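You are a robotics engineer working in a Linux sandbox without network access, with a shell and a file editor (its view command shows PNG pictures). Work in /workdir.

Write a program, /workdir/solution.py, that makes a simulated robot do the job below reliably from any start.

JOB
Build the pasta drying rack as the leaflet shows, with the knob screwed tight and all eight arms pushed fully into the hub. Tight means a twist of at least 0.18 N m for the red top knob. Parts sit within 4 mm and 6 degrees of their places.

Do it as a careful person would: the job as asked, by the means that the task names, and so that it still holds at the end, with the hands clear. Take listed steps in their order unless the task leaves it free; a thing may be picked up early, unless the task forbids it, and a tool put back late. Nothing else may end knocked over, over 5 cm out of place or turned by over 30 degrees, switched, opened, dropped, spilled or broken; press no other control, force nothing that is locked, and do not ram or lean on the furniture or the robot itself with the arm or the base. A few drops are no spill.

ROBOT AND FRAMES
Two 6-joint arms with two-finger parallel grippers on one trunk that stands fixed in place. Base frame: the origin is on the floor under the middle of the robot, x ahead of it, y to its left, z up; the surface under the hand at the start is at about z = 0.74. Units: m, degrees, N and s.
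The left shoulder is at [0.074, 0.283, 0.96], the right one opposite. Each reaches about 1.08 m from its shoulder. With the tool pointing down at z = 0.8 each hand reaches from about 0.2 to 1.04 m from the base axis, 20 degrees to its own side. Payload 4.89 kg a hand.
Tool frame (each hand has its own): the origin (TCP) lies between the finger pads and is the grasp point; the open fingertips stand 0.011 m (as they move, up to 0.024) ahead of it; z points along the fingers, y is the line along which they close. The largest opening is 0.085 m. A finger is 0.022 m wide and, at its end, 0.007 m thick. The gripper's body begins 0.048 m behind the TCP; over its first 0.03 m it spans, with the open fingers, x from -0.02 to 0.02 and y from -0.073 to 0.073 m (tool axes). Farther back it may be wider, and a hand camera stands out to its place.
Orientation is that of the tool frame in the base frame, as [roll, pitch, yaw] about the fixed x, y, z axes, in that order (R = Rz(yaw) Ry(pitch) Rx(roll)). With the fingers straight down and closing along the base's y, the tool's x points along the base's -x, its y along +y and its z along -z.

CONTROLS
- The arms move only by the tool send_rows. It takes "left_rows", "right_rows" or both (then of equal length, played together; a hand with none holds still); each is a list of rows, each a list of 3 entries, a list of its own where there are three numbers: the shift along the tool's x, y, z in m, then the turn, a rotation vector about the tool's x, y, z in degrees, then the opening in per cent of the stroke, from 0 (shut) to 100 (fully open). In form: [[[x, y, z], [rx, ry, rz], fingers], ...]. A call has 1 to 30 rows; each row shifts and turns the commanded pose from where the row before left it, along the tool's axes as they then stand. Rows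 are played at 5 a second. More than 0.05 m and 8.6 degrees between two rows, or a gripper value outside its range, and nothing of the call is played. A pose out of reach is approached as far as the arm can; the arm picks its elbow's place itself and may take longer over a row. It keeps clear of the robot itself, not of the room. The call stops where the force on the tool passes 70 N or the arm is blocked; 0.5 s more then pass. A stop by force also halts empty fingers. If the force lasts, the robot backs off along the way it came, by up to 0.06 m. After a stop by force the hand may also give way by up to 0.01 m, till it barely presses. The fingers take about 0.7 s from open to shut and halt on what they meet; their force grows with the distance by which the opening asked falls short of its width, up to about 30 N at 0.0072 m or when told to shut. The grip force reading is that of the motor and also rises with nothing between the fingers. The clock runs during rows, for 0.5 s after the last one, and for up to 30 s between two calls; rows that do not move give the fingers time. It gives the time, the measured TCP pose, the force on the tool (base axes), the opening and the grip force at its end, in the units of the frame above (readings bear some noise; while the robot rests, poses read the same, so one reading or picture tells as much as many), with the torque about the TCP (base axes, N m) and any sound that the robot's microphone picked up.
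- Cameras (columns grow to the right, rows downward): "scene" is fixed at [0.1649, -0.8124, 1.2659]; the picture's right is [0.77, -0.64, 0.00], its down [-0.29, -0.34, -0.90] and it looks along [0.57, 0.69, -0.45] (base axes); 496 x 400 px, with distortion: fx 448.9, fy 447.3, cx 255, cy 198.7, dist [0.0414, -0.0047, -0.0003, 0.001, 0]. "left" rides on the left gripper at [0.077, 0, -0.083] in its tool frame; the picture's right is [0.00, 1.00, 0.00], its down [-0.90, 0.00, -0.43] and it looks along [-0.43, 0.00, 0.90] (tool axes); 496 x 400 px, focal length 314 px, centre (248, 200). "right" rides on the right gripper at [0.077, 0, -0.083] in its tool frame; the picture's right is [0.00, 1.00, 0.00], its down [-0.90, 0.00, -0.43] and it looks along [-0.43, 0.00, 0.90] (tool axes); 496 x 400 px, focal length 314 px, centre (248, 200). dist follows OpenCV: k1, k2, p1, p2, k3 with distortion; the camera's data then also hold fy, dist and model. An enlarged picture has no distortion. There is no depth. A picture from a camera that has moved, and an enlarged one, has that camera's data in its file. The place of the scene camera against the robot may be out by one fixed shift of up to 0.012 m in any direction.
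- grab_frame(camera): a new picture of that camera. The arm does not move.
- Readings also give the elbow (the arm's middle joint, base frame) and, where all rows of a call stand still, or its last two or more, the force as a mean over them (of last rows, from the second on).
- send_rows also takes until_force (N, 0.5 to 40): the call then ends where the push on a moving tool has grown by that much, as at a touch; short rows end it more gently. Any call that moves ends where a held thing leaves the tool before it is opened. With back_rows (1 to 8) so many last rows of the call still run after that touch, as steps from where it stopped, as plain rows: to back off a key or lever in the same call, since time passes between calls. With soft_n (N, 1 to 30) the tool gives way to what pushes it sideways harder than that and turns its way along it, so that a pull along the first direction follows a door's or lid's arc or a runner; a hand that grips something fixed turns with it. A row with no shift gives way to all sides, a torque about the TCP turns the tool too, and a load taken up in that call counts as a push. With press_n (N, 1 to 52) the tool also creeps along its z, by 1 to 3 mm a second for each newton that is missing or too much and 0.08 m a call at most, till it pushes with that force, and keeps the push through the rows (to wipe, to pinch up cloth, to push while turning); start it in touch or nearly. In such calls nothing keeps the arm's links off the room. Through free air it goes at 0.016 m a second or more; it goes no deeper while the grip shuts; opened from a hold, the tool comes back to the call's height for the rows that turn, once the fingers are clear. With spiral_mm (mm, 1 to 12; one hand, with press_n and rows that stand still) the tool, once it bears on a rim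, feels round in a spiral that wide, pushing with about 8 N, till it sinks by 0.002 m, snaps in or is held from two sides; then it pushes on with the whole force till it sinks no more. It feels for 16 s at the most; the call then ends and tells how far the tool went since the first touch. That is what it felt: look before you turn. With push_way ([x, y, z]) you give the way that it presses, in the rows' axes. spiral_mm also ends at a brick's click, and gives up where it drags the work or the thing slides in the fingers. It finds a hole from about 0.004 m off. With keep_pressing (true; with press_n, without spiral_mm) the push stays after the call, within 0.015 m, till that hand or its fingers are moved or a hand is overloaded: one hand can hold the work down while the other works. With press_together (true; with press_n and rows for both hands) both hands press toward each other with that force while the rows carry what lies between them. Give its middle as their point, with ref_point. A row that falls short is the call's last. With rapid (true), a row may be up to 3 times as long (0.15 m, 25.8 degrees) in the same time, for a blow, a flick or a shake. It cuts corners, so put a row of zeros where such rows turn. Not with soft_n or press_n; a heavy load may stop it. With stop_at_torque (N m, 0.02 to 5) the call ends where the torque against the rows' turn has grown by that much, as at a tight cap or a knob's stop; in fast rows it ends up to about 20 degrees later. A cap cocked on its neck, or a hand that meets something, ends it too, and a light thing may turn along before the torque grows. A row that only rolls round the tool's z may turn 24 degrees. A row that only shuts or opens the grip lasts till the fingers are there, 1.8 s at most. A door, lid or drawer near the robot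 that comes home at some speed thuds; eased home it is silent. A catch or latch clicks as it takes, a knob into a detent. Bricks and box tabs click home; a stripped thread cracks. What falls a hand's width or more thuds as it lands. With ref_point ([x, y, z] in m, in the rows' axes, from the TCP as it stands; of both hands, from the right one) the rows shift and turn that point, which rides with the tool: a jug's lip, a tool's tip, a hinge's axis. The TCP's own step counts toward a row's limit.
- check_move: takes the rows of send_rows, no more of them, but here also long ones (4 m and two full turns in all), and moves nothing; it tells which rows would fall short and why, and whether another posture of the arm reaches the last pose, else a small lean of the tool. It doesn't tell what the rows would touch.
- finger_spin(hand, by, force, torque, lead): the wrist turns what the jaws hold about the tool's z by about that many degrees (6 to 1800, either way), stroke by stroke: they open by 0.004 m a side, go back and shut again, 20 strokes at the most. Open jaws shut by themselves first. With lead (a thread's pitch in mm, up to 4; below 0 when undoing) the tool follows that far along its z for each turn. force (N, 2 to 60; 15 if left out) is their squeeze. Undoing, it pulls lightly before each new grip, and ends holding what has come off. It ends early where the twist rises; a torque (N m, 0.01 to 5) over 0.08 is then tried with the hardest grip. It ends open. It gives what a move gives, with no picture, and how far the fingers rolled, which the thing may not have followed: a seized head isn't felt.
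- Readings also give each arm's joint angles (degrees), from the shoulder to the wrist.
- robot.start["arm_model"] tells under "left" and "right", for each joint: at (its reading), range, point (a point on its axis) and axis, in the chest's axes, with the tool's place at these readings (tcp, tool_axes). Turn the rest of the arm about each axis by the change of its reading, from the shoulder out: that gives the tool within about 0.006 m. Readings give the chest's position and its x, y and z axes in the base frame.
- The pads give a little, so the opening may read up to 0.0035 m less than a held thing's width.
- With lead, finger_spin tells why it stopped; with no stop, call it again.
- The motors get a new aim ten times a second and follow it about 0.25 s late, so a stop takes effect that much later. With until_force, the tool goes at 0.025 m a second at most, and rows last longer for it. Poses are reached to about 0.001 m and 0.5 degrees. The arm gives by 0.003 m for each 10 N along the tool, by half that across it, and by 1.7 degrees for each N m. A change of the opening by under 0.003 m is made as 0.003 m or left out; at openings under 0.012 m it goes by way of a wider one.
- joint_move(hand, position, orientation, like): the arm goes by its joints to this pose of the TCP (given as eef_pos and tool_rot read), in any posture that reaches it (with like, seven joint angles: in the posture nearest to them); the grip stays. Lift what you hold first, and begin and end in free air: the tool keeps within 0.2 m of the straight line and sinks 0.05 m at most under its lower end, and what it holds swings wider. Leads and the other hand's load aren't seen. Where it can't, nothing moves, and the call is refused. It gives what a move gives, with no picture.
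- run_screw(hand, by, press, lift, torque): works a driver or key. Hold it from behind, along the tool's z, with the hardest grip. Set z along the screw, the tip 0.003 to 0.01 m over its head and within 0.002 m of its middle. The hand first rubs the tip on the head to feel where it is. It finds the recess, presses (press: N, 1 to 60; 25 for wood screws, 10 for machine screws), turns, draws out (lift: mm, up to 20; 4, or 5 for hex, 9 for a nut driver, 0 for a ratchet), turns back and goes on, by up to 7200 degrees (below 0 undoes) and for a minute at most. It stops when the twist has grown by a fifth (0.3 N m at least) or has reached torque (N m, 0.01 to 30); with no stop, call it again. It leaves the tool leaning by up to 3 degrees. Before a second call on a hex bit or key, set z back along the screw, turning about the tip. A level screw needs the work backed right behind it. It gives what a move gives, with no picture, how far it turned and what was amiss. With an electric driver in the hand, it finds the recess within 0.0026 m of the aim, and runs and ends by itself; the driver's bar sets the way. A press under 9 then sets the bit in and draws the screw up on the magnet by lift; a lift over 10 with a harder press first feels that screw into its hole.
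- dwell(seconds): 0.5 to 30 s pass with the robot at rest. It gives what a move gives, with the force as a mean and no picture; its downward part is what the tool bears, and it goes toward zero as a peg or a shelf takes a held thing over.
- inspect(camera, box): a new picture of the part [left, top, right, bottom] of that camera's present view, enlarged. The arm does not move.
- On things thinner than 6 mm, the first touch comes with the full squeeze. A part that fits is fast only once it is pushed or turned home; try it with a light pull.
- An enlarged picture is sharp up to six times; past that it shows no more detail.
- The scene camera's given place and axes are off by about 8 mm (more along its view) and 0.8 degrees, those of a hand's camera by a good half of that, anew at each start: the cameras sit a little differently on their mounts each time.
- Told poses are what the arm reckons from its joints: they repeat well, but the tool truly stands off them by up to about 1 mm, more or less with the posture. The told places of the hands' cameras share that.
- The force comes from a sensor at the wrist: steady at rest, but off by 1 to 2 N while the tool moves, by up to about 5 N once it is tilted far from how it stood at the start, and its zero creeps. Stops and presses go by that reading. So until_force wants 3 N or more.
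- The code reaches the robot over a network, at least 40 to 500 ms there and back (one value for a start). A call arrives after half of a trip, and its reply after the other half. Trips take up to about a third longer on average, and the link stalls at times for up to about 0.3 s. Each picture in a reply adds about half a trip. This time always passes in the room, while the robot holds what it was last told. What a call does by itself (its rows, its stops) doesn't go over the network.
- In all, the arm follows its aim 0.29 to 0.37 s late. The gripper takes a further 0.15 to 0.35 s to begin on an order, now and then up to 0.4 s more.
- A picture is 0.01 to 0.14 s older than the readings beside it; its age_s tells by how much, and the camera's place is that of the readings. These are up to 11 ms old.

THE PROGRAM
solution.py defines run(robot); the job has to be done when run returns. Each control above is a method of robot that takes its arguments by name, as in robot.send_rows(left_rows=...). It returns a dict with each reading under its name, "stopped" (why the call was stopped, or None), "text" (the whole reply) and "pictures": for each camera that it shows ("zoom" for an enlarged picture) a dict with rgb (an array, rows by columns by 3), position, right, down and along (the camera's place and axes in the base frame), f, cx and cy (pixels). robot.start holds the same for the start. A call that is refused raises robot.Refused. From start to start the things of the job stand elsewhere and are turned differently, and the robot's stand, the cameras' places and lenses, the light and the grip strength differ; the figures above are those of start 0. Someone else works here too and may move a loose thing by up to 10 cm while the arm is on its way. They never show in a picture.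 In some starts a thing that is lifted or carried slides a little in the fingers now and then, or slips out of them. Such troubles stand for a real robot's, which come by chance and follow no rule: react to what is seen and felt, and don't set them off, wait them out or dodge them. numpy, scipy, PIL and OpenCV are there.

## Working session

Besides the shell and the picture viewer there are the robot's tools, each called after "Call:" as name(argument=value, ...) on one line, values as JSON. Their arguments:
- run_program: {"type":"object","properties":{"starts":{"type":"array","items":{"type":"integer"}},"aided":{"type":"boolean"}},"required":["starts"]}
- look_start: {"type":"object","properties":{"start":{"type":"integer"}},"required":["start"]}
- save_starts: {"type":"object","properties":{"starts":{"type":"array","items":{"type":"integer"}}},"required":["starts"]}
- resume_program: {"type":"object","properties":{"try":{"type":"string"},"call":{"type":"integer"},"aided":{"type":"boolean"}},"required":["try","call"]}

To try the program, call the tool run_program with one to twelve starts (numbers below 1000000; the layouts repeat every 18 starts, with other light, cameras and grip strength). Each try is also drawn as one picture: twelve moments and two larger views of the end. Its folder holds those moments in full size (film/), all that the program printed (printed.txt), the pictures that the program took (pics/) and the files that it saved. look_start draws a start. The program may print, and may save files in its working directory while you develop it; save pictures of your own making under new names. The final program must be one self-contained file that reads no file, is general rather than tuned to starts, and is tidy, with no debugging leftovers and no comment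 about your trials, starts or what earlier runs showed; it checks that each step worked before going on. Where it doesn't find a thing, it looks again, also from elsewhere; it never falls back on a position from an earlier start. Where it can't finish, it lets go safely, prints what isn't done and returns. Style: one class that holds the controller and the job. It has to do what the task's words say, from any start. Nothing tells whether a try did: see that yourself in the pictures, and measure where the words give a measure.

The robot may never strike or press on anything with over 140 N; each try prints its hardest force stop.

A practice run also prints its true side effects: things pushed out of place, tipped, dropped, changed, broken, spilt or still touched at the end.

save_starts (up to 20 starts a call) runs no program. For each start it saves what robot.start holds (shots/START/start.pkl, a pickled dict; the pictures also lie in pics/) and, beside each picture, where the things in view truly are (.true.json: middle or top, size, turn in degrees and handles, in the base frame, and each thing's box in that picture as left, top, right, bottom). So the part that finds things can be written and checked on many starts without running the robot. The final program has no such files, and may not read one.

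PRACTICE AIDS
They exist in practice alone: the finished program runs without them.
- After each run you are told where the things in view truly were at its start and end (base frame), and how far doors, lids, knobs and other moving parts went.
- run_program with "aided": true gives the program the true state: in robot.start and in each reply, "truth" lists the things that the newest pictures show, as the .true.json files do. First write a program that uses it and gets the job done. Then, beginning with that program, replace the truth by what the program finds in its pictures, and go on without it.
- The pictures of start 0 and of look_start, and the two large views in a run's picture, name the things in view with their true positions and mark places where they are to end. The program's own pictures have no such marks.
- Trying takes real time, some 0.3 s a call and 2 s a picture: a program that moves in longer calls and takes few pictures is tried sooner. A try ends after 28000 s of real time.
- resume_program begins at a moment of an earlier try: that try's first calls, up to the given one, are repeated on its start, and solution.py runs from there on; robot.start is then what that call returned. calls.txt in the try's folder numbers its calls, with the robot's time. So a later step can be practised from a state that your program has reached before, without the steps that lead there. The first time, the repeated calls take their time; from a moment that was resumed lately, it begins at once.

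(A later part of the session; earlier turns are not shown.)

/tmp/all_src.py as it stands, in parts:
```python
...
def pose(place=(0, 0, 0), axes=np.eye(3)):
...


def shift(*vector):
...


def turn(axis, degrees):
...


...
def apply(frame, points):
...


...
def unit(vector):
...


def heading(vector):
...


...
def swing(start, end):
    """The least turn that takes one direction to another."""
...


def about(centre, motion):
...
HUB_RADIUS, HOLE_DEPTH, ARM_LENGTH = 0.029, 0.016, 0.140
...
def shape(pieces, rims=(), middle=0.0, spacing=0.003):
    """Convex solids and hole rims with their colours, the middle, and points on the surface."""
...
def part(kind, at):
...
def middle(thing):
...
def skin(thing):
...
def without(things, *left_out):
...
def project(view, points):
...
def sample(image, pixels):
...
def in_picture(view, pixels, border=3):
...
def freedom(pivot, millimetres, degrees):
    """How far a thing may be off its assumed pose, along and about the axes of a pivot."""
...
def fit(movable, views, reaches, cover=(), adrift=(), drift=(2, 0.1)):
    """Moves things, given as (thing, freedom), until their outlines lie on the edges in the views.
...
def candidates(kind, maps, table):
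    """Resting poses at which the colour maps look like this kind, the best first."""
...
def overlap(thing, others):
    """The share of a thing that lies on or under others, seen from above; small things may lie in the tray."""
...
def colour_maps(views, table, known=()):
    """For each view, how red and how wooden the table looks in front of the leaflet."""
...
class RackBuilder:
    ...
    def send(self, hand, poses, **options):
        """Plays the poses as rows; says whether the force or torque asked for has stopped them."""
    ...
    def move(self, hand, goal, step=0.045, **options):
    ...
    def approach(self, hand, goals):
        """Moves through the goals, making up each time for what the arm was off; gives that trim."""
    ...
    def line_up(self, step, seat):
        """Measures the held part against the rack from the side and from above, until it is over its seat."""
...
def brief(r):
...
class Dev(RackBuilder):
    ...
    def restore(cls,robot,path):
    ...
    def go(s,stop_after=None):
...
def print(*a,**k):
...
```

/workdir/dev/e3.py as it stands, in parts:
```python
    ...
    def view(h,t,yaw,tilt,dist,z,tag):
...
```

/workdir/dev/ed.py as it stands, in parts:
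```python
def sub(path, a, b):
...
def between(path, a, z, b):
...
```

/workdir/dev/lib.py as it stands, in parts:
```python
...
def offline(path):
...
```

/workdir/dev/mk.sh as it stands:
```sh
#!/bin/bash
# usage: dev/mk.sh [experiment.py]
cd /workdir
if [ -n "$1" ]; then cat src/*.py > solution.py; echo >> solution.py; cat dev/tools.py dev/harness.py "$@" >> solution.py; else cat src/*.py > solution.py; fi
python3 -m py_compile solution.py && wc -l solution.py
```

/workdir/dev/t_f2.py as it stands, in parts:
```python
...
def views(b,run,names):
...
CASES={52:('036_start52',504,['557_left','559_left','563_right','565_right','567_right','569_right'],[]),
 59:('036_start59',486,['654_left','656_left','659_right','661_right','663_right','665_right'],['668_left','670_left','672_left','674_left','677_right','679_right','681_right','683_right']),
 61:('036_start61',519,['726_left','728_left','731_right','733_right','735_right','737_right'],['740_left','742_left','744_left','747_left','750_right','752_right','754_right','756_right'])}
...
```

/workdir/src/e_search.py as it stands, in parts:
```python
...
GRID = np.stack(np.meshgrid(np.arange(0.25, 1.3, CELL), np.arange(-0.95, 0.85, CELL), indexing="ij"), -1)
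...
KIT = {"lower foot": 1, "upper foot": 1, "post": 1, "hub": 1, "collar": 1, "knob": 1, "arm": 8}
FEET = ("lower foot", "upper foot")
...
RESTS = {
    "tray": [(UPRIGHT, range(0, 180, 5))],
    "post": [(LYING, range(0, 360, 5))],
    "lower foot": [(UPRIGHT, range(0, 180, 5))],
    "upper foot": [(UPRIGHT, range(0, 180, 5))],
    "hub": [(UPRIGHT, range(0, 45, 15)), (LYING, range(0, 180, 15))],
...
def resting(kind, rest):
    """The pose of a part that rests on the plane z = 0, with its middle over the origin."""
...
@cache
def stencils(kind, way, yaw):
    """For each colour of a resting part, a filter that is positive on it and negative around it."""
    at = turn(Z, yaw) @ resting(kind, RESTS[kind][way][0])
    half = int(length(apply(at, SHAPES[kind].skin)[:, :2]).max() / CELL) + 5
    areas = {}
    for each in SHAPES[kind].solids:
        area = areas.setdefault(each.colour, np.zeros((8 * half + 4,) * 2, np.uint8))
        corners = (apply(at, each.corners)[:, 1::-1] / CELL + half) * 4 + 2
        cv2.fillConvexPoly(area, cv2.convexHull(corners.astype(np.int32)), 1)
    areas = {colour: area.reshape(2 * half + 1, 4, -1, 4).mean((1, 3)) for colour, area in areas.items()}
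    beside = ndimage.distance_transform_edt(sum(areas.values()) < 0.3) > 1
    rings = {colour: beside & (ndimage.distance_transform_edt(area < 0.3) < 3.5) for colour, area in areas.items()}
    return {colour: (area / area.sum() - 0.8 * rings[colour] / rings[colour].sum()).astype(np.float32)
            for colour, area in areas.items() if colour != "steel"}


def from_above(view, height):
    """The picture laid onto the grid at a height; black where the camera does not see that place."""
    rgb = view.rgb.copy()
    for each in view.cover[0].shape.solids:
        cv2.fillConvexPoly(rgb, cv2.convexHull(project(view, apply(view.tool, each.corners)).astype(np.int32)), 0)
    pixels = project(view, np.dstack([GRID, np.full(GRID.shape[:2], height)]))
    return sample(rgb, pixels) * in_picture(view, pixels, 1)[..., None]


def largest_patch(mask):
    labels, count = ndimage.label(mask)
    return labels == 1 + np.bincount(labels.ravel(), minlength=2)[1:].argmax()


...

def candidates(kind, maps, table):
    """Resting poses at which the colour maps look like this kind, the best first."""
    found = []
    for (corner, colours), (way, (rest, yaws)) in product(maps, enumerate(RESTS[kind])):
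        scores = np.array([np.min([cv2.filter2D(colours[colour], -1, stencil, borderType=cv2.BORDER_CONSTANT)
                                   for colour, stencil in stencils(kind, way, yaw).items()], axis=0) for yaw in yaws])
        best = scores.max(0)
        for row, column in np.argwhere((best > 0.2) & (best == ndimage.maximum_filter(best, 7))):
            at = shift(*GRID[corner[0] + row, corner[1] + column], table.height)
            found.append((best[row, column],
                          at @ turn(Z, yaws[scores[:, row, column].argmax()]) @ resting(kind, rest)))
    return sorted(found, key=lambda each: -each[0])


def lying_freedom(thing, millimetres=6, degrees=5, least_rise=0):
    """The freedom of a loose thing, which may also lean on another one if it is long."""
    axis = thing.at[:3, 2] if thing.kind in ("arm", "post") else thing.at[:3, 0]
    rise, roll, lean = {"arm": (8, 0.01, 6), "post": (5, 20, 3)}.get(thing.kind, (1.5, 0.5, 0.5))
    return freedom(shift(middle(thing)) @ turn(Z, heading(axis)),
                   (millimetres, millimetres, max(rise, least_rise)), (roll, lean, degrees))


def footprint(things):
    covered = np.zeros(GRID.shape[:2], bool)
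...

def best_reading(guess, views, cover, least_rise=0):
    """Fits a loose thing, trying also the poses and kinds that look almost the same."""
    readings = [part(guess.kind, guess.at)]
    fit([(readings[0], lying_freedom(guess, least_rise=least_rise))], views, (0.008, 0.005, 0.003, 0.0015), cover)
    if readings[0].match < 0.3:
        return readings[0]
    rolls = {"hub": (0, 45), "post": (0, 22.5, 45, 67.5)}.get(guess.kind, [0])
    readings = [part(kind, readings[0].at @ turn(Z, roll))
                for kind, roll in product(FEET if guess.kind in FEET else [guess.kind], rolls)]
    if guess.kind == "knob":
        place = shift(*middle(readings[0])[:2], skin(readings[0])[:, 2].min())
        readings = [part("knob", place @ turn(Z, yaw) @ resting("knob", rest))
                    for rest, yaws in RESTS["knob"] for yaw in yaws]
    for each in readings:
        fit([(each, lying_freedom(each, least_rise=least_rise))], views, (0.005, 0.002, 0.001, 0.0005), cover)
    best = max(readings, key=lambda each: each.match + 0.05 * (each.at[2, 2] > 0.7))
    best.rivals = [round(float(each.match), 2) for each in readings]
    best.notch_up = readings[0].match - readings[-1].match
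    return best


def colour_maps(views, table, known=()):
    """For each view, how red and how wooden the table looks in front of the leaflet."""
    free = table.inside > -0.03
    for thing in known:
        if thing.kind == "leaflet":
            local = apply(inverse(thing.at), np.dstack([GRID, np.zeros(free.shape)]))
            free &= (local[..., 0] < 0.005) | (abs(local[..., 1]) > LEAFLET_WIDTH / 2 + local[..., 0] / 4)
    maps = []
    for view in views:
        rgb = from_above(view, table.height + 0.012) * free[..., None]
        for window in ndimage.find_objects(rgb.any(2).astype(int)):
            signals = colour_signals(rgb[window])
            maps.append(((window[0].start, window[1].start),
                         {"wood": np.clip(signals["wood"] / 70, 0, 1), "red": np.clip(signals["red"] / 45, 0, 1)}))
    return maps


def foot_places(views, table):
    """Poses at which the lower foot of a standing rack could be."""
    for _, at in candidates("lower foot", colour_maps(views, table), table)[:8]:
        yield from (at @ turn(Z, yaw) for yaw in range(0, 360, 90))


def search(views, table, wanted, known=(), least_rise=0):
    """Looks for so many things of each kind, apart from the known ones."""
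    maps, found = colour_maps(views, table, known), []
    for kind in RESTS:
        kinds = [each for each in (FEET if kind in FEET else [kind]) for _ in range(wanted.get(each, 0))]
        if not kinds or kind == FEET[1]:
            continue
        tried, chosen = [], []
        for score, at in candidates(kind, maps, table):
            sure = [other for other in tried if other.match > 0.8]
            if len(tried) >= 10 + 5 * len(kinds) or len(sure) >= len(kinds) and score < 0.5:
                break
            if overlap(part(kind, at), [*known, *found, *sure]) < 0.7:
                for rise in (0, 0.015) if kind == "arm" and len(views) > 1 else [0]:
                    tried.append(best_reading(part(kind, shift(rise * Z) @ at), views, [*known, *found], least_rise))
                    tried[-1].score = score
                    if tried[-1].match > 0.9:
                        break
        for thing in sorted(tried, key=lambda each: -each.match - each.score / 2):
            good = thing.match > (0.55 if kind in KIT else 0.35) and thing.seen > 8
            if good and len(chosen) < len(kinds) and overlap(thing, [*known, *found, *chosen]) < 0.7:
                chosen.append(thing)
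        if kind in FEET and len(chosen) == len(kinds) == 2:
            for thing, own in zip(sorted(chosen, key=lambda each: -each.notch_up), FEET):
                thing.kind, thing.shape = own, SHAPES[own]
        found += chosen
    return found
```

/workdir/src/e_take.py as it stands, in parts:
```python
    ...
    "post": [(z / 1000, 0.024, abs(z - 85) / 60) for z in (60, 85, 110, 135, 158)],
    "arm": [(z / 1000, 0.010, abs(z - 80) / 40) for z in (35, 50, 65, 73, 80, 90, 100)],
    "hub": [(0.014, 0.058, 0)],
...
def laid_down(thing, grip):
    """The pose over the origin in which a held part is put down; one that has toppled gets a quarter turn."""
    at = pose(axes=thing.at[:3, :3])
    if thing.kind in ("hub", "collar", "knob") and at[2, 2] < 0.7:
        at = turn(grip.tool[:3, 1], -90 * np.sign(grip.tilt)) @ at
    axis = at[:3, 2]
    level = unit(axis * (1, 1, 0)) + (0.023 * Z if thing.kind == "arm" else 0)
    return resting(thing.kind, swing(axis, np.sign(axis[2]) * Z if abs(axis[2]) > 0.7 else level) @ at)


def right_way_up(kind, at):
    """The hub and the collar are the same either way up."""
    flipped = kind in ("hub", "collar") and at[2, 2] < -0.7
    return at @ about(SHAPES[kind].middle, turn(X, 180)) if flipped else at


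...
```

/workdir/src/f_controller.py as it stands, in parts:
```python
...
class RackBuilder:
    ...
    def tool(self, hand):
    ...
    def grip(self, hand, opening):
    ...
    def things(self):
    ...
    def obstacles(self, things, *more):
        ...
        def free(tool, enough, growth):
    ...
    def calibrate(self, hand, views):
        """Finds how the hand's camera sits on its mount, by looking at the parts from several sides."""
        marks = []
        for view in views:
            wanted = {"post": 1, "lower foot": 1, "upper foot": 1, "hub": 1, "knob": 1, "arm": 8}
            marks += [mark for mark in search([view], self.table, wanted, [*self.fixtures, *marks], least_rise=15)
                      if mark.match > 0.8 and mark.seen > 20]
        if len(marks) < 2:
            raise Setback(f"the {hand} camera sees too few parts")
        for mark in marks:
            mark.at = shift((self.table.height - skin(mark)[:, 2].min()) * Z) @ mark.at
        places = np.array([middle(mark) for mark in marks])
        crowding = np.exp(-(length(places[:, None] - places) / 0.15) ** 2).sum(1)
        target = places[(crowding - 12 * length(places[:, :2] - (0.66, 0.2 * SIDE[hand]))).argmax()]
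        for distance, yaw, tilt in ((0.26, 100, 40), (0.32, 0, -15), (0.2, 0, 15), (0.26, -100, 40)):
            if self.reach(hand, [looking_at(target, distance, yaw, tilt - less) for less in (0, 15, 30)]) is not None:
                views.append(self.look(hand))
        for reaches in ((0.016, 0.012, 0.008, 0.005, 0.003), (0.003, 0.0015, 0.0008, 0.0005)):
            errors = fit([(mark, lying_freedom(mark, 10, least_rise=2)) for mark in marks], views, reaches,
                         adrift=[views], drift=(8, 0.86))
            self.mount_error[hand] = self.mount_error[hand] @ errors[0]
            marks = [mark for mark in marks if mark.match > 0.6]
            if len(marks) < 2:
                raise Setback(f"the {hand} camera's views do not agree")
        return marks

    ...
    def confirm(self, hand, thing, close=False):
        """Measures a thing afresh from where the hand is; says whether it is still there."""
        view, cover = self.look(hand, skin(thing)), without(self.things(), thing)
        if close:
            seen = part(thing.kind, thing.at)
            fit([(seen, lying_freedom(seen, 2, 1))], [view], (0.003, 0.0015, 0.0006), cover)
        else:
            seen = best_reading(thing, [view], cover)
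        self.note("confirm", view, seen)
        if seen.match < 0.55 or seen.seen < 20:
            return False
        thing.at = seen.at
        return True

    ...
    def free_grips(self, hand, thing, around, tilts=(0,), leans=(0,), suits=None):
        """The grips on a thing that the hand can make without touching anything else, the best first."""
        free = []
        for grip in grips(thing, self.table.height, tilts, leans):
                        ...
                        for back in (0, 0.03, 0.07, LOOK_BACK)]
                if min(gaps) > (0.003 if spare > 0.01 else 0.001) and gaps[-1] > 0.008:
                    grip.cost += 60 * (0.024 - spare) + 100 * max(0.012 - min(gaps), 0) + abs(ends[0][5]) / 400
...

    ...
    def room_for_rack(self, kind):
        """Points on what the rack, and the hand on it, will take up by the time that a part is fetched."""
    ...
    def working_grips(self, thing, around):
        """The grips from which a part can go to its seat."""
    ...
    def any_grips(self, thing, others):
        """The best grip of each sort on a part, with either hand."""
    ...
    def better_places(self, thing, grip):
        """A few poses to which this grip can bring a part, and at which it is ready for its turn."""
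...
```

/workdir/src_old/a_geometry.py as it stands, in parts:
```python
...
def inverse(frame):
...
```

View /workdir/m.png

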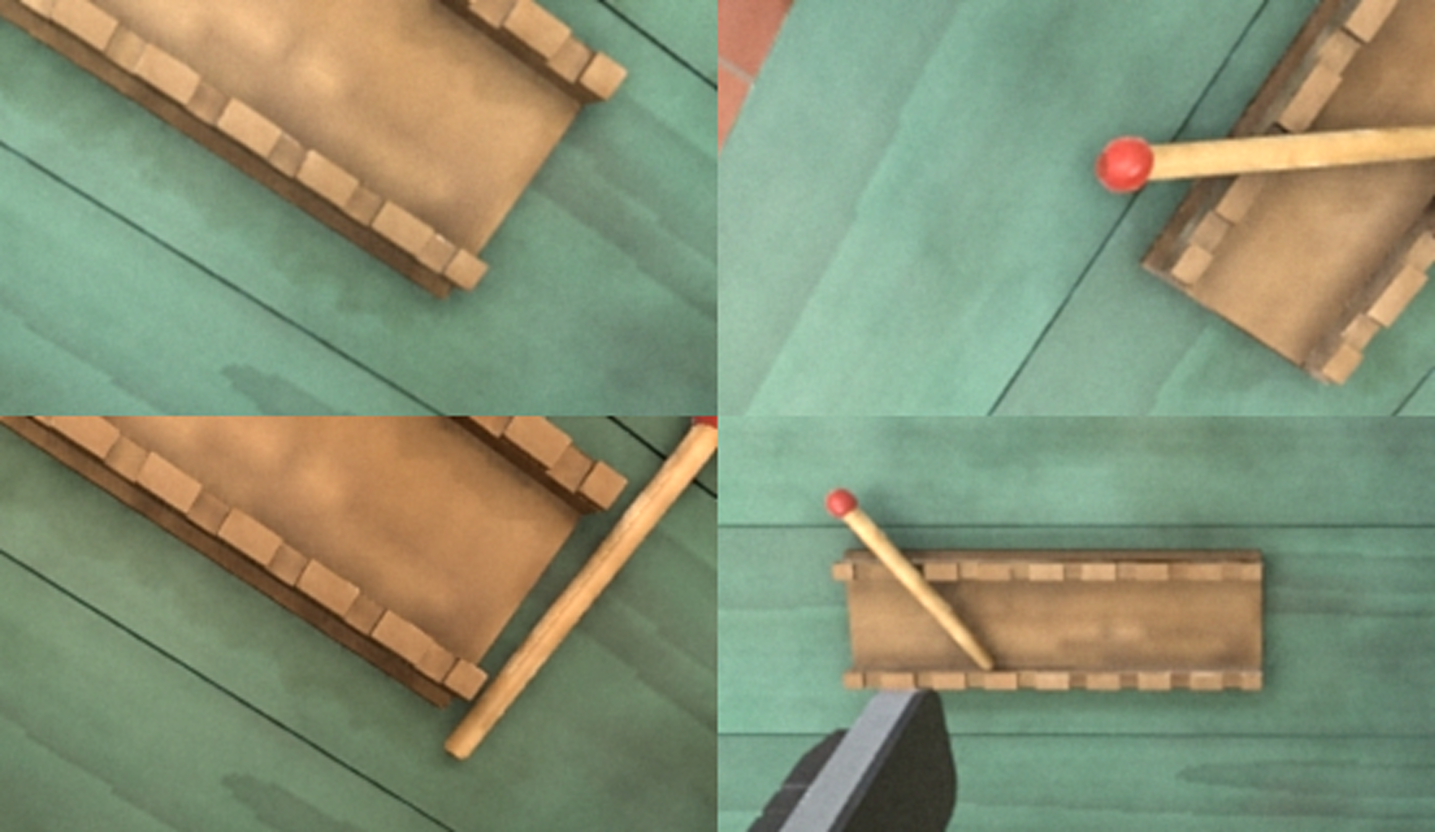

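```bash
cd /workdir && cat > dev/t_f3.py <<'EOF'
import sys; sys.path.insert(0,'/workdir/dev')
from t_f2 import *
for s,(run,ck,a,more) in CASES.items():
    b=offline(f'/workdir/runs/{run}/ck_{ck}.pkl')
    V=views(b,run,a)
    known=[t for t in b.fixtures if t.kind=='leaflet']+b.built
    maps=colour_maps(V,b.table,known)
    C=candidates('arm',maps,b.table)
    print(s,len(C))
    for n,(sc,at) in enumerate(C[:30]):
        p=part('arm',at); print('  ',n,round(float(sc),2),middle(p)[:2].round(3),round(heading(at[:3,2])),round(overlap(p,known),2))
EOF
python3 dev/t_f3.py
```

```text
52 257
   0 0.76 [0.856 0.127] 120 0.0
   1 0.74 [0.862 0.13 ] 120 0.0
   2 0.66 [0.859 0.124] 120 0.0
   3 0.65 [ 0.607 -0.17 ] -135 0.13
   4 0.62 [ 0.613 -0.131] 175 0.06
   5 0.62 [ 0.676 -0.281] -140 0.12
   6 0.6 [ 0.7   -0.323] -140 0.12
   7 0.59 [0.841 0.022] 85 0.03
   8 0.59 [ 0.883 -0.173] -50 0.15
   9 0.58 [ 0.991 -0.326] -40 0.0
   10 0.58 [ 0.97  -0.278] -50 0.0
   11 0.55 [0.889 0.115] 50 0.0
   12 0.52 [ 0.769 -0.266] -65 0.02
   13 0.46 [ 0.835 -0.275] -75 0.14
   14 0.44 [ 0.751 -0.212] 35 0.4
   15 0.44 [ 0.577 -0.131] 180 0.0
   16 0.44 [ 0.916 -0.104] -145 0.03
   17 0.43 [ 0.901 -0.125] -130 0.1
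   18 0.43 [ 0.577 -0.038] -170 0.0
   19 0.43 [ 0.883 -0.188] 130 0.15
   20 0.43 [0.805 0.028] -135 0.0
   21 0.43 [ 0.88  -0.074] -140 0.0
   22 0.43 [ 0.901 -0.209] 145 0.0
   23 0.42 [ 0.841 -0.374] -95 0.0
   24 0.42 [ 0.829 -0.071] -85 0.14
   25 0.42 [ 0.847 -0.245] 85 0.0
   26 0.41 [ 0.904 -0.134] -175 0.0
   27 0.41 [0.826 0.046] -125 0.0
   28 0.41 [ 0.688 -0.029] 5 0.1
   29 0.41 [ 0.817 -0.026] 175 0.0
59 183
   0 0.63 [ 0.751 -0.212] -85 0.17
   1 0.62 [ 0.946 -0.26 ] -40 0.0
   2 0.62 [ 0.649 -0.254] -140 0.12
   3 0.62 [ 0.595 -0.149] -135 0.54
   4 0.6 [0.793 0.097] 85 0.0
   5 0.59 [ 0.793 -0.32 ] -95 0.0
   6 0.59 [0.841 0.196] 50 0.0
   7 0.58 [ 0.838 -0.101] -50 0.08
   8 0.58 [0.715 0.397] 180 0.0
   9 0.54 [0.715 0.394] 175 0.0
   10 0.52 [ 0.751 -0.032] 95 0.39
   11 0.51 [0.691 0.256] 90 0.0
   12 0.46 [ 0.871 -0.023] -135 0.0
   13 0.44 [ 0.853 -0.053] -130 0.11
   14 0.43 [ 0.853 -0.17 ] 140 0.0
   15 0.42 [ 0.898 -0.14 ] -55 0.0
   16 0.42 [ 0.559 -0.182] -140 0.34
   17 0.41 [ 0.877 -0.197] 145 0.0
   18 0.41 [0.781 0.127] -130 0.0
   19 0.41 [0.595 0.046] 5 0.05
   20 0.41 [0.793 0.04 ] -175 0.0
   21 0.41 [0.805 0.043] 180 0.0
   22 0.4 [ 0.829 -0.065] 125 0.0
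   23 0.4 [0.688 0.178] -95 0.0
   24 0.4 [ 0.754 -0.083] 85 0.29
   25 0.4 [0.658 0.013] 5 0.28
   26 0.4 [ 0.796 -0.179] 85 0.0
   27 0.4 [0.751 0.133] -100 0.0
   28 0.4 [0.634 0.001] -15 0.32
   29 0.39 [0.64  0.016] 10 0.28
61 166
   0 0.61 [ 0.931 -0.101] -5 0.0
   1 0.61 [ 0.592 -0.248] -135 0.28
   2 0.61 [0.883 0.049] 45 0.0
   3 0.6 [ 0.703 -0.122] 135 0.29
   4 0.59 [0.592 0.04 ] 140 0.0
   5 0.58 [ 0.688 -0.137] 135 0.38
   6 0.58 [ 0.703 -0.407] -140 0.02
   7 0.56 [ 0.688 -0.431] -140 0.0
   8 0.55 [ 0.88  -0.242] -40 0.06
   9 0.54 [ 0.694 -0.17 ] -135 0.47
   10 0.54 [ 0.994 -0.407] -40 0.0
   11 0.53 [ 0.835 -0.125] 95 0.0
   12 0.52 [ 0.847 -0.464] -95 0.0
   13 0.51 [0.7   0.172] -145 0.0
   14 0.51 [0.7   0.163] -140 0.0
   15 0.5 [ 0.631 -0.287] 175 0.2
   16 0.5 [0.712 0.184] -150 0.0
   17 0.5 [ 0.928 -0.179] -135 0.0
   18 0.47 [ 0.649 -0.017] -45 0.0
   19 0.45 [ 0.919 -0.2  ] -140 0.05
   20 0.43 [ 0.928 -0.278] 175 0.0
   21 0.43 [ 0.679 -0.038] -40 0.01
   22 0.42 [ 0.826 -0.017] -130 0.0
   23 0.42 [ 0.91  -0.206] -130 0.0
   24 0.41 [ 0.802 -0.035] -135 0.0
   25 0.41 [ 0.637 -0.098] 10 0.05
   26 0.41 [ 0.763 -0.107] 40 0.22
   27 0.41 [ 0.748 -0.122] 35 0.34
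   28 0.39 [ 0.832 -0.104] -175 0.0
   29 0.39 [ 0.931 -0.35 ] 145 0.0
```

```bash
cd /workdir && cp -r src src_036 && cat > /tmp/e1.py <<'EOF'
exec(open('dev/ed.py').read())
f='e_search.py'
between(f,'def from_above(view, height):','def largest_patch','''def from_above(view, height, masked=()):
    """The picture laid onto the grid at a height; black where it shows the hand, a masked thing or nothing."""
    rgb = view.rgb.copy()
    for thing in (view.cover[0], *masked):
        for each in thing.shape.solids:
            hull = cv2.convexHull(project(view, apply(thing.at, each.corners)).astype(np.int32))
            cv2.polylines(cv2.fillConvexPoly(rgb, hull, 0), [hull], True, 0, 3)
    pixels = project(view, np.dstack([GRID, np.full(GRID.shape[:2], height)]))
    return sample(rgb, pixels) * in_picture(view, pixels, 1)[..., None]


''')
sub(f,'''@cache
def stencils''','''def levelled(kind, at):
    """The resting pose over the origin that is nearest to a given attitude."""
    axis = at[:3, 2]
    level = unit(axis * (1, 1, 0)) + (0.023 * Z if kind == "arm" else 0)
    return resting(kind, swing(axis, np.sign(axis[2]) * Z if abs(axis[2]) > 0.7 else level) @ pose(axes=at[:3, :3]))


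@cache
def stencils''')
between(f,'def candidates(kind, maps, table):','def lying_freedom','''def candidates(kind, maps, table):
    """Where the colour maps look like a resting part of this kind, the best first: (score, pose, eye)."""
    found = []
    for (eye, corner, colours), (way, (rest, yaws)) in product(maps, enumerate(RESTS[kind])):
        scores = np.array([np.min([cv2.filter2D(colours[colour], -1, stencil, borderType=cv2.BORDER_CONSTANT)
                                   for colour, stencil in stencils(kind, way, yaw).items()], axis=0) for yaw in yaws])
        best = scores.max(0)
        for row, column in np.argwhere((best > 0.2) & (best == ndimage.maximum_filter(best, 7))):
            at = shift(*GRID[corner[0] + row, corner[1] + column], table.height)
            found.append((best[row, column],
                          at @ turn(Z, yaws[scores[:, row, column].argmax()]) @ resting(kind, rest), eye))
    return sorted(found, key=lambda each: -each[0])


def propped(at, eye):
    """Poses of an arm that look the same from the eye, with one end or both lying on something."""
    ends = apply(at, [0 * Z, ARM_LENGTH * Z])
    for rises in ((0.015, 0.015), (0, 0.03), (0.03, 0)):
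        tip, ball = ends + (eye - ends) * (rises / (eye - ends)[:, 2])[:, None]
        yield shift(ball - ends[1]) @ about(ends[1], swing(ends[1] - ends[0], ball - tip)) @ at


''')
between(f,'def best_reading(','def colour_maps','''def best_reading(guess, views, cover, floor=None):
    """Fits a loose thing, trying also the poses and kinds that look almost the same.

    Where the height of the table is given as the floor, the thing is kept from sinking into it.
    """
    least_rise, finely = 15 if floor is None else 0, (0.005, 0.002, 0.001, 0.0005)
    readings = [part(guess.kind, guess.at)]
    fit([(readings[0], lying_freedom(guess, least_rise=least_rise))], views, (0.008, 0.005, 0.003, 0.0015), cover)
    if readings[0].match < 0.3:
        return readings[0]
    rolls = {"hub": (0, 45), "post": (0, 22.5, 45, 67.5)}.get(guess.kind, [0])
    readings = [part(kind, readings[0].at @ turn(Z, roll))
                for kind, roll in product(FEET if guess.kind in FEET else [guess.kind], rolls)]
    if guess.kind == "knob":
        place = shift(*middle(readings[0])[:2], skin(readings[0])[:, 2].min())
        readings = [part("knob", place @ turn(Z, yaw) @ resting("knob", rest))
                    for rest, yaws in RESTS["knob"] for yaw in yaws]
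    for each in readings:
        fit([(each, lying_freedom(each, least_rise=least_rise))], views, finely, cover)
    best = max(readings, key=lambda each: each.match + 0.05 * (each.at[2, 2] > 0.7))
    if floor is not None and skin(best)[:, 2].min() < floor - 0.0025:
        raised = [part(best.kind, shift(*middle(best)[:2], floor) @ way(best.kind, pose(axes=best.at[:3, :3])))
                  for way in (levelled, resting)]
        for each in raised:
            fit([(each, freedom(shift(middle(each)), (6, 6, 0.2), (0.1, 0.1, 5)))], views, finely, cover)
        best = max(raised, key=lambda each: each.match + 0.1 * (each is raised[0]))
    best.notch_up = readings[0].match - readings[-1].match
    return best


''')
sub(f,'''        rgb = from_above(view, table.height + 0.012) * free[..., None]''',
'''        rgb = from_above(view, table.height + 0.012, [thing for thing in known if thing.kind in KIT]) * free[..., None]''')
sub(f,'''            maps.append(((window[0].start, window[1].start),''','''            maps.append((view.at[:3, 3], (window[0].start, window[1].start),''')
sub(f,'for _, at in candidates("lower foot"','for _, at, _ in candidates("lower foot"')
between(f,'def search(','        for thing in sorted(tried','''def search(views, table, wanted, known=(), calibrated=True):
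    """Looks for so many things of each kind, apart from the known ones."""
    maps, found = colour_maps(views, table, known), []
    for kind in RESTS:
        kinds = [each for each in (FEET if kind in FEET else [kind]) for _ in range(wanted.get(each, 0))]
        if not kinds or kind == FEET[1]:
            continue
        tried, chosen = [], []
        for score, at, eye in candidates(kind, maps, table):
            sure = [other for other in tried if other.match > 0.8]
            if len(tried) >= 10 + 5 * len(kinds) or len(sure) >= len(kinds) and score < 0.5:
                break
            if overlap(part(kind, at), [*known, *found, *sure]) < 0.7:
                readings = []
                for guess in chain([at], propped(at, eye) if kind == "arm" and calibrated else []):
                    readings.append(best_reading(part(kind, guess), views, [*known, *found],
                                                 table.height if calibrated else None))
                    if readings[-1].match > 0.9:
                        break
                tried.append(max(readings, key=lambda each: each.match))
                tried[-1].score = score
''')
sub(f,'(0.55 if kind in KIT else 0.35)','(0.35 if kind == "tray" else 0.55)')
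f='e_take.py'
between(f,'    at = pose(axes=thing.at[:3, :3])\n    if thing.kind in','def right_way_up','''    toppled = thing.kind in ("hub", "collar", "knob") and thing.at[2, 2] < 0.7
    return levelled(thing.kind, turn(grip.tool[:3, 1], -90 * np.sign(grip.tilt) * toppled) @ thing.at)


''')
sub(f,'for z in (35, 50, 65, 73, 80, 90, 100)]','for z in (8, 20, 35, 50, 65, 73, 80, 90, 100, 112)]')
f='f_controller.py'
sub(f,'[*self.fixtures, *marks], least_rise=15)','[*self.fixtures, *marks], calibrated=False)')
sub(f,'seen = best_reading(thing, [view], cover)','seen = best_reading(thing, [view], cover, self.table.height)')
sub(f,'(0.003 if spare > 0.01 else 0.001)','(0.003 if spare > 0.01 else 0.001 - 0.0006 * self.setbacks)')
EOF
python3 /tmp/e1.py && cat > dev/t_f4.py <<'EOF'
import sys; sys.path.insert(0,'/workdir/dev')
from t_f2 import *
ims=[]
for s,(run,ck,a,more) in CASES.items():
  for names in (a,a+more) if more else (a,):
    b=offline(f'/workdir/runs/{run}/ck_{ck}.pkl'); b.setbacks=0
    V=views(b,run,names)
    known=[t for t in b.fixtures if t.kind=='leaflet']+b.built
    t0=time.time(); F=search(V,b.table,dict(arm=1,tray=1,block=1),known)
    print(s,len(V),f'{time.time()-t0:.1f}s',[(t.kind,middle(t).round(3),t.at[:3,2].round(2),round(float(t.match),2)) for t in F])
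    b.loose=[t for t in F if t.kind=='arm']; b.fixtures=[t for t in b.fixtures if t.kind=='leaflet']+[t for t in F if t.kind!='arm']
    for t in b.loose:
        others=without(b.things(),t)
        print('   working',len(b.working_grips(t,b.obstacles(others,b.room_for_rack('arm')))),'any',[(g.hand,g.tilt,g.lean,round(g.cost,1),round(apply(inverse(t.at),g.point)[2]*1000),len(b.better_places(t,g))) for g in b.any_grips(t,others)][:6])
EOF
python3 dev/t_f4.py
```

```text
52 6 8.8s [('tray', array([0.726, 0.25 , 0.749]), array([-0., -0.,  1.]), 0.63), ('block', array([ 0.839, -0.391,  0.754]), array([ 0., -0.,  1.]), 0.99), ('arm', array([0.861, 0.129, 0.745]), array([-0.53,  0.85,  0.02]), 0.69)]
   working 3 any [('left', 0, 0, np.float64(0.1), 80, 3), ('left', 0, 0, np.float64(0.3), 80, 3), ('left', -20, 0, np.float64(0.6), 80, 3), ('left', 20, 0, np.float64(0.8), 80, 3), ('left', -33, 0, np.float64(1.0), 80, 3), ('left', 35, 0, np.float64(1.2), 80, 3)]
59 6 5.3s [('tray', array([0.724, 0.251, 0.752]), array([-0.01, -0.  ,  1.  ]), 0.67), ('arm', array([0.716, 0.397, 0.748]), array([-1.  ,  0.04,  0.02]), 0.94)]
   working 0 any [('left', 20, 0, np.float64(2.2), 112, 3), ('left', -20, 0, np.float64(2.6), 112, 3), ('left', -20, 0, np.float64(3.0), 8, 3), ('left', 20, 0, np.float64(3.4), 8, 3), ('left', 0, 0, np.float64(3.8), 8, 3), ('left', 0, 0, np.float64(4.2), 8, 3)]
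59 14 10.6s [('tray', array([0.725, 0.251, 0.75 ]), array([-0.01,  0.01,  1.  ]), 0.58), ('block', array([ 0.84 , -0.388,  0.754]), array([ 0., -0.,  1.]), 0.88), ('arm', array([0.716, 0.397, 0.748]), array([-1.  ,  0.04,  0.03]), 0.96)]
   working 0 any [('left', 20, 0, np.float64(1.9), 112, 3), ('left', 0, 0, np.float64(2.7), 112, 3), ('left', -20, 0, np.float64(3.1), 8, 3), ('left', 0, 0, np.float64(3.1), 112, 3), ('left', 20, 0, np.float64(3.5), 8, 3)]
61 6 5.5s [('tray', array([0.725, 0.251, 0.749]), array([-0.01, -0.01,  1.  ]), 0.66), ('block', array([ 0.84 , -0.391,  0.755]), array([0., 0., 1.]), 0.91), ('arm', array([0.701, 0.171, 0.762]), array([-0.81, -0.56,  0.15]), 0.93)]
   working 0 any [('right', -20, 0, np.float64(1.8), 50, 3), ('left', 20, 0, np.float64(2.0), 112, 3), ('left', -20, 0, np.float64(2.0), 50, 3), ('left', 20, 0, np.float64(2.2), 50, 3), ('right', -33, 0, np.float64(2.2), 112, 3), ('left', -20, 0, np.float64(2.2), 112, 3)]
61 14 13.6s [('tray', array([0.727, 0.251, 0.749]), array([-0., -0.,  1.]), 0.57), ('block', array([ 0.84 , -0.391,  0.755]), array([-0.,  0.,  1.]), 0.95), ('arm', array([0.701, 0.172, 0.762]), array([-0.82, -0.55,  0.17]), 0.91)]
   working 0 any [('left', 20, 0, np.float64(1.9), 112, 3), ('right', -20, 0, np.float64(1.9), 50, 3), ('left', -20, 0, np.float64(2.0), 50, 3), ('right', -33, 0, np.float64(2.2), 112, 3), ('left', -20, 0, np.float64(2.2), 112, 3), ('left', 20, 0, np.float64(2.2), 50, 3)]
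```

```bash
cd /workdir && python3 dev/sum.py 036 | grep judge | cut -d'|' -f2; python3 dev/sum.py 031 | grep judge | cut -d'|' -f2; awk '/done  fit the collar/,/done  fit the knob/' runs/036_start53/log.txt | grep -v "look \|measure left" | cut -c1-200 | sed -n 10,90p
```

```text
 lowered -0.3 25.2 18.7 1.1 0.4 0.2 0.3 
 lowered 10.8 -1.0 27.4 27.4 27.2 27.1 26.7 27.2 12.4 1.2 -0.0 0.1 5.5 5.4 5.4 0.2 
 lowered -0.0 27.5 10.2 1.7 0.1 0.5 5.8 5.9 5.8 5.7 5.8 5.7 5.9 5.9 5.8 5.6 0.3 
 lowered 12.0 -0.8 24.1 18.7 -0.2 -0.2 0.7 -0.1 
 lowered 13.5 5.2 -0.8 1.4 -0.1 0.1 0.0 
 lowered 11.8 -0.6 25.4 20.9 4.3 1.1 -0.7 -0.4 0.0 
 lowered -0.0 25.4 14.3 1.2 0.2 25.1 25.1 25.1 -0.2 5.6 5.6 5.5 0.6 
 lowered -0.2 28.2 27.9 27.5 27.1 26.4 28.7 28.6 28.5 28.3 27.5 2.5 2.5 2.3 2.1 0.3 0.5 5.6 0.1 
 lowered -0.7 25.1 0.9 0.2 0.2 0.1 
 lowered -0.1 27.0 27.0 26.6 26.4 25.2 18.3 1.1 0.0 0.1 0.2 
 lowered 11.9 0.1 25.0 21.2 3.6 1.3 0.7 0.5 0.8 
 lowered -0.1 27.6 19.6 1.5 0.4 24.7 13.6 -0.2 0.6 
 lowered 0.1 25.2 21.6 2.3 0.7 0.5 0.3 -0.2 
 lowered -0.4 1.1 0.6 -0.2 0.3 
    [159] t=326.1 R3 [ 683 -225  822] F [-1  0 -1] o=31.5  
    [160] t=328.9 R10 [ 687  -72 1065] F [-1 -1 -1] o=31.5  
    [161] t=333.0 L15 [ 600  -58 1108] F [-3  0  1] o=85.3  
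    [163] t=340.0 L28 [ 702   14 1108] F [-2 -2  4] o=85.3  
  [165] measure right hub:0.99/330 err[ 0.7 -0.4 -0.9] knob:0.63/228 err[-0.1 -0.1 -1. ]
    [166] t=342.0 R1 [ 686  -74 1058] F [0 0 0] o=31.5  
  [166] trim  [-0.6  0.1 -0.3] [ 0.3  0.5 -0.1]
    [167] t=343.0 R1 [ 687  -74 1054] F [-2 -1  0] o=31.5  
  [167] trim  [0.1 0.3 0. ] [ 0.2 -0.2 -0.1]
    [168] t=344.0 R1 [ 688  -73 1050] F [-1 -1  0] o=31.5  
  [168] trim  [ 0.4  0.4 -0.3] [-0.1  0.2  0.4]
    [169] t=345.6 R6 [ 688  -74 1048] F [-1 -1  0] o=31.5 {'until_force': 5} stopped in row 4 (right hand): the force on the tool changed by as much as was asked; the commanded pose now lies on the ro
  [169] lowered  5.8
    [170] t=350.4 R20 [ 688  -74 1048] F [0 0 4] o=31.5 {'press_n': 4} 
  [170] lowered  5.9
    [171] t=355.2 R20 [ 687  -74 1048] F [0 0 7] o=31.5 {'press_n': 6} 
  [171] lowered  5.8
    [172] t=356.5 R2 [ 686  -74 1061] F [-1  0 -1] o=31.5  
    [173] t=363.3 L28 [ 600  -57 1107] F [-3  0  1] o=85.3  
    [175] t=370.3 L28 [ 702   14 1108] F [-2 -2  4] o=85.3  
  [177] measure right hub:0.99/327 err[ 0.7 -0.4 -0.9] knob:0.60/243 err[ 0.1  0.8 -1.2]
    [178] t=372.3 R1 [ 687  -73 1055] F [-1 -1  0] o=31.5  
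  [178] trim  [-0.3  0.4 -3.2] [-0.   0.2 -0. ]
    [179] t=373.3 R1 [ 687  -73 1054] F [-1  0  0] o=31.5  
  [179] trim  [ 0.1  0.3 -0.5] [-0.   0.2 -0. ]
    [180] t=374.3 R1 [ 686  -74 1051] F [0 0 0] o=31.5  
  [180] trim  [-0.6 -0.6  0.7] [-0.1 -0.5 -0. ]
    [181] t=375.9 R7 [ 687  -74 1048] F [-2 -1 -1] o=31.5 {'until_force': 5} stopped in row 4 (right hand): the force on the tool changed by as much as was asked; the commanded pose now lies on the ro
  [181] lowered  5.7
    [182] t=380.7 R20 [ 687  -74 1048] F [-1 -1  3] o=31.5 {'press_n': 4} 
  [182] lowered  5.8
    [183] t=385.6 R20 [ 687  -74 1048] F [-1  0  6] o=31.5 {'press_n': 6} 
  [183] lowered  5.7
    [184] t=386.8 R2 [ 687  -74 1061] F [-1 -1 -1] o=31.5  
    [185] t=393.5 L28 [ 600  -57 1107] F [-3  0  1] o=85.3  
    [187] t=400.4 L28 [ 702   14 1108] F [-2 -2  4] o=85.3  
  [189] measure right hub:0.99/324 err[ 1.4 -0.7 -1. ] knob:0.61/238 err[ 0.5  0.2 -1.4]
    [190] t=402.3 R1 [ 687  -74 1054] F [-1 -1  0] o=31.5  
  [190] trim  [ 0.3 -0.1 -3.4] [0.  0.1 0.1]
    [191] t=403.3 R1 [ 685  -74 1053] F [-1  0  0] o=31.5  
  [191] trim  [-1.3  0.  -0.6] [0.  0.1 0.2]
    [192] t=404.3 R1 [ 687  -74 1050] F [-1  0  0] o=31.5  
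  [192] trim  [ 0.3 -0.2  0.2] [ 0.   0.1 -0.4]
    [193] t=406.0 R7 [ 687  -74 1048] F [-1 -1  0] o=31.5 {'until_force': 5} stopped in row 5 (right hand): the force on the tool changed by as much as was asked; the commanded pose now lies on the ro
  [193] lowered  5.9
    [194] t=410.8 R20 [ 687  -74 1048] F [-1  0  4] o=31.5 {'press_n': 4} 
  [194] lowered  5.9
    [195] t=415.6 R20 [ 687  -75 1048] F [0 0 5] o=31.5 {'press_n': 6} 
  [195] lowered  5.8
    [196] t=416.8 R2 [ 688  -74 1061] F [-1  0 -1] o=31.5  
    [197] t=423.5 L28 [ 599  -58 1107] F [-3  1  2] o=85.3  
    [199] t=430.6 L28 [ 701   14 1107] F [-2 -2  5] o=85.3  
  [201] measure right hub:0.98/325 err[ 0.5 -0.4 -1. ] knob:0.56/238 err[ 0.2  0.5 -1.5]
    [202] t=432.5 R1 [ 687  -74 1054] F [-2 -1 -1] o=31.5  
  [202] trim  [ 0.4  0.3 -3.5] [-0.5  0.1 -0.2]
    [203] t=433.5 R1 [ 687  -74 1054] F [0 0 0] o=31.5  
  [203] trim  [0.2 0.3 0.5] [-0.1 -0.1 -0.2]
    [204] t=434.5 R1 [ 686  -74 1050] F [-2  0  0] o=31.5  
  [204] trim  [-0.7 -0.2 -0.3] [ 0.4  0.2 -0.2]
    [205] t=436.0 R6 [ 686  -73 1048] F [-1 -1  0] o=31.5 {'until_force': 5} stopped in row 4 (right hand): the force on the tool changed by as much as was asked; the commanded pose now lies on the ro
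  [205] lowered  5.6
    [206] t=440.9 R20 [ 686  -74 1042] F [-2  0  5] o=31.5 {'press_n': 4} 
  [206] lowered  0.3
    [207] t=442.7 R1 [ 686  -74 1042] F [-2  0 -1] o=52.5  
    [208] t=443.9 R2 [ 686  -74 1119] F [-1 -1 -1] o=52.5  
  [210] measure right hub:1.00/217 err[ 1.3  0.4 -1.3] knob:0.80/165 err[ 1.5  0.5 -1.8]
  [210] judge  knob:0.80/165 err[ 1.5  0.5 -1.8] 0.2
  [210] done  fit the knob
```

```bash
cd /workdir && grep -l spiral -r dev src_old runs/*/solution.py 2>/dev/null | head; grep -h "spiral" runs/*/log.txt runs/*/printed.txt 2>/dev/null | cut -c1-420 | head -20; grep -n CHECKPOINT runs/036_start53/log.txt runs/036_start61/log.txt | head -30; awk '/done  fit the upper foot/,/done  fit the post/' runs/036_start61/log.txt | grep  "measure right\|lowered\|press_n\|until_force.: 5" | cut -c1-130 | head -60
```

```text
runs/036_start53/log.txt:28:CHECKPOINT stock call 26 t 56.9
runs/036_start53/log.txt:65:CHECKPOINT 54 call 54 t 120.8
runs/036_start53/log.txt:100:CHECKPOINT 75 call 75 t 158.2
runs/036_start53/log.txt:149:CHECKPOINT 105 call 105 t 221.6
runs/036_start53/log.txt:186:CHECKPOINT 128 call 128 t 266.3
runs/036_start53/log.txt:223:CHECKPOINT 151 call 151 t 309.8
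runs/036_start53/log.txt:324:CHECKPOINT 210 call 210 t 443.9
runs/036_start53/log.txt:347:CHECKPOINT 228 call 228 t 641.7
runs/036_start53/log.txt:397:CHECKPOINT 261 call 261 t 692.4
runs/036_start53/log.txt:443:CHECKPOINT 291 call 291 t 736.6
runs/036_start53/log.txt:489:CHECKPOINT 321 call 321 t 780.5
runs/036_start53/log.txt:549:CHECKPOINT 360 call 360 t 839.5
runs/036_start53/log.txt:766:CHECKPOINT 513 call 513 t 1118.6
runs/036_start53/log.txt:813:CHECKPOINT 544 call 544 t 1168.6
runs/036_start53/log.txt:860:CHECKPOINT 575 call 575 t 1217.2
runs/036_start53/log.txt:886:CHECKPOINT 582 call 582 t 1231.5
runs/036_start61/log.txt:28:CHECKPOINT stock call 26 t 63.6
runs/036_start61/log.txt:110:CHECKPOINT 90 call 90 t 195.5
runs/036_start61/log.txt:145:CHECKPOINT 111 call 111 t 232.2
runs/036_start61/log.txt:237:CHECKPOINT 164 call 164 t 360.8
runs/036_start61/log.txt:274:CHECKPOINT 187 call 187 t 411.6
runs/036_start61/log.txt:310:CHECKPOINT 209 call 209 t 452.7
runs/036_start61/log.txt:348:CHECKPOINT 232 call 232 t 497.4
runs/036_start61/log.txt:371:CHECKPOINT 250 call 250 t 698.1
runs/036_start61/log.txt:420:CHECKPOINT 282 call 282 t 747.8
runs/036_start61/log.txt:495:CHECKPOINT 334 call 334 t 836.5
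runs/036_start61/log.txt:542:CHECKPOINT 365 call 365 t 885.1
runs/036_start61/log.txt:588:CHECKPOINT 395 call 395 t 929.6
runs/036_start61/log.txt:681:CHECKPOINT 459 call 459 t 1037.3
runs/036_start61/log.txt:727:CHECKPOINT 489 call 489 t 1081.6
  [125] measure right upper foot:0.96/708 err[ 1.1 -0.6 -1. ] post:0.67/624 err[ 1.2 -0.8 -1. ]
    [129] t=269.1 R18 [ 700 -246  885] F [ 0 -2  0] o=24.9 {'until_force': 5} stopped in row 4 (right hand): the force on the tool
  [129] lowered  28.2
    [130] t=273.9 R20 [ 700 -246  885] F [-2 -2  5] o=24.9 {'press_n': 6} 
  [130] lowered  27.9
    [131] t=278.8 R20 [ 700 -246  884] F [-2 -3 11] o=24.9 {'press_n': 10} 
  [131] lowered  27.5
    [132] t=283.6 R20 [ 700 -246  884] F [-2 -2 13] o=24.9 {'press_n': 14} 
  [132] lowered  27.1
    [133] t=288.4 R20 [ 700 -246  883] F [-2 -1 16] o=24.9 {'press_n': 18} 
  [133] lowered  26.4
  [139] measure right upper foot:0.94/720 err[ 1.2 -0.3 -1.4] post:0.69/631 err[ 1.3 -0.3 -1.3]
    [143] t=304.9 R17 [ 698 -246  883] F [ 0 -2  0] o=24.9 {'until_force': 5} stopped in row 4 (right hand): the force on the tool
  [143] lowered  28.7
    [144] t=309.7 R20 [ 699 -246  883] F [-2 -3  5] o=24.9 {'press_n': 6} 
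  [144] lowered  28.6
    [145] t=314.5 R20 [ 699 -247  883] F [-1 -1 10] o=24.9 {'press_n': 10} 
  [145] lowered  28.5
    [146] t=319.4 R20 [ 699 -247  883] F [-1 -2 15] o=24.9 {'press_n': 14} 
  [146] lowered  28.3
    [147] t=324.2 R20 [ 699 -247  882] F [-2 -2 18] o=24.9 {'press_n': 18} 
  [147] lowered  27.5
  [153] measure right upper foot:0.94/719 err[ 1.5 -0.4 -1.1] post:0.68/630 err[ 1.1  0.3 -1.2]
    [157] t=343.2 R17 [ 698 -246  856] F [ 0 -2  0] o=24.3 {'until_force': 5} stopped in row 16 (right hand): the force on the too
  [157] lowered  2.5
    [158] t=348.0 R20 [ 698 -246  856] F [-2 -1  5] o=24.3 {'press_n': 6} 
  [158] lowered  2.5
    [159] t=352.9 R20 [ 698 -246  856] F [ 0  0 10] o=24.3 {'press_n': 10} 
  [159] lowered  2.3
    [160] t=357.7 R20 [ 699 -247  855] F [-2 -1 12] o=24.3 {'press_n': 14} 
  [160] lowered  2.1
  [164] measure right upper foot:0.95/546 err[ 0.7 -1.5 -0.9] post:0.69/394 err[ 1.1  0.4 -0.8]
```

```bash
cd /workdir && cat > dev/x14.py <<'EOF'
class Spi(Dev):
    def lower_onto(self, step, seat):
        hand="right"
        goal = self.rack @ seat @ inverse(self.held[hand].at)
        for off in ((0.0015,0),(-0.0008,0.0013),(-0.0008,-0.0013),(0,0.0022)):
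            g=shift(*off,0)@goal
            trim = self.approach(hand, [shift((step.entry + gap) * Z) @ g for gap in (0.011, 0.007, 0.003)])
            self.move(hand, shift(-0.004 * Z) @ g @ trim, step=0.002, until_force=5)
            a=self.tool(hand); t0=self.robot.t
            if a[2,3]-goal[2,3]>0.003:
                self.send(hand,[self.aim[hand]]*2,press_n=10,spiral_mm=3,push_way=(-self.aim[hand][2,:3]).tolist())
            print(off,'touch',((a-goal)[:3,3]*1000).round(1),'after',((self.tool(hand)-goal)[:3,3]*1000).round(1),round(self.robot.t-t0,1),brief(self.reply)[:230])
            self.move(hand, shift((step.entry + 0.012 - (self.aim[hand]-goal)[2,3]) * Z) @ self.aim[hand], step=0.005)
            self.line_up(step,seat)
            goal = self.rack @ seat @ inverse(self.held[hand].at)
        raise KeyboardInterrupt
def run(robot):
    Spi.restore(robot,PATH).go()
EOF
(echo "PATH='/workdir/runs/036_start53/ck_151.pkl'"; cat dev/x14.py) > dev/_x.py; dev/mk.sh dev/_x.py
```

```text
2083 solution.py
```

Call:
resume_program(try="036_start53", call=151, aided=true)

```text
start 53: the program ran to its end; ended at 424 s after 49 calls; force stops 6, the hardest at 148 N; side effects: pr knob is still touched; picture: runs/037_start53/film.png
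truly, at the start (base frame, m): lower rack foot middle [0.724, -0.065, 0.754], turned 137.0 degrees; upper rack foot middle [0.542, -0.492, 0.754], turned 151.0 degrees; turned rack post middle [0.716, -0.449, 0.757], turned 45.0 degrees; red rack hub middle [0.496, -0.18, 0.754], turned -152.0 degrees; wooden collar middle [0.484, -0.102, 0.746], turned 43.0 degrees; drying arm middle [0.721, 0.254, 0.746], turned -95.0 degrees; drying arm middle [0.566, 0.453, 0.746], turned -113.0 degrees; drying arm middle [0.625, 0.298, 0.761], turned 180.0 degrees; drying arm middle [0.625, 0.266, 0.761], turned 180.0 degrees; drying arm middle [0.49, 0.039, 0.746], turned 111.0 degrees; drying arm middle [0.625, 0.202, 0.761], turned 180.0 degrees; drying arm middle [0.625, 0.17, 0.761], turned 180.0 degrees; drying arm middle [0.579, -0.024, 0.746], turned -78.0 degrees; red top knob middle [0.681, -0.224, 0.755], turned 112.0 degrees; leaflet middle [0.978, 0.057, 0.873], turned -91.0 degrees
truly, at the end (base frame, m): lower rack foot middle [0.699, -0.071, 0.754], turned 129.0 degrees; upper rack foot middle [0.699, -0.07, 0.755], turned 129.0 degrees; turned rack post middle [0.702, -0.102, 0.897], turned 130.0 degrees; red rack hub middle [0.705, -0.125, 0.995], turned -142.0 degrees; wooden collar middle [0.705, -0.13, 1.014], turned 93.0 degrees; drying arm middle [0.721, 0.254, 0.746], turned -95.0 degrees; drying arm middle [0.566, 0.453, 0.746], turned -113.0 degrees; drying arm middle [0.625, 0.298, 0.761], turned 180.0 degrees; drying arm middle [0.625, 0.266, 0.761], turned 180.0 degrees; drying arm middle [0.49, 0.039, 0.746], turned 111.0 degrees; drying arm middle [0.625, 0.202, 0.761], turned 180.0 degrees; drying arm middle [0.625, 0.17, 0.761], turned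 180.0 degrees; drying arm middle [0.79, 0.292, 0.746], turned -79.0 degrees; red top knob middle [0.417, -0.462, 1.094], turned 70.0 degrees
(0.0015, 0) touch [1.2 0.2 6.1] after [ 1.4 -2.2  6.4] 17.4 the right tool went since the first touch: [0.0001, -0.0023, 0.0001]
(-0.0008, 0.0013) touch [-1.4  1.4  0.7] after [-1.4  1.4  0.7] 0.0 stopped in row 7 (right hand): the force on the tool changed by as much as was asked; the commanded pose now lies on the row's line, as far along as the tool got
Setback: the knob or the hub is not where it should be.
Setback: stopped in row 7 (right hand): the force on the tool passed its limit at 86 N (the readings are from after the stop); the commanded pose is now the measured one.
Setback: stopped in row 3 (right hand): the force on the tool passed its limit at 148 N (the readings are from after the stop); the commanded pose is now the measured one.
Setback: stopped in row 6 (right hand): the force on the tool passed its limit at 84 N (the readings are from after the stop); the commanded pose is now the measured one.
Setback: stopped in row 3 (right hand): the force on the tool passed its limit at 84 N (the readings are from after the stop); the commanded pose is now the measured one.
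Setback: stopped in row 3 (right hand): the force on the tool passed its limit at 85 N (the readings are from after the stop); the commanded pose is now the measured one.
Setback: stopped in row 3 (right hand): the force on the tool passed its limit at 107 N (the readings are from after the stop); the commanded pose is now the measured one.
Not done: fit the knob, tighten the knob, push in arm 1, push in arm 2, push in arm 3, push in arm 4, push in arm 5, push in arm 6, push in arm 7, push in arm 8, look the rack over.
t 423.9 calls 200
```

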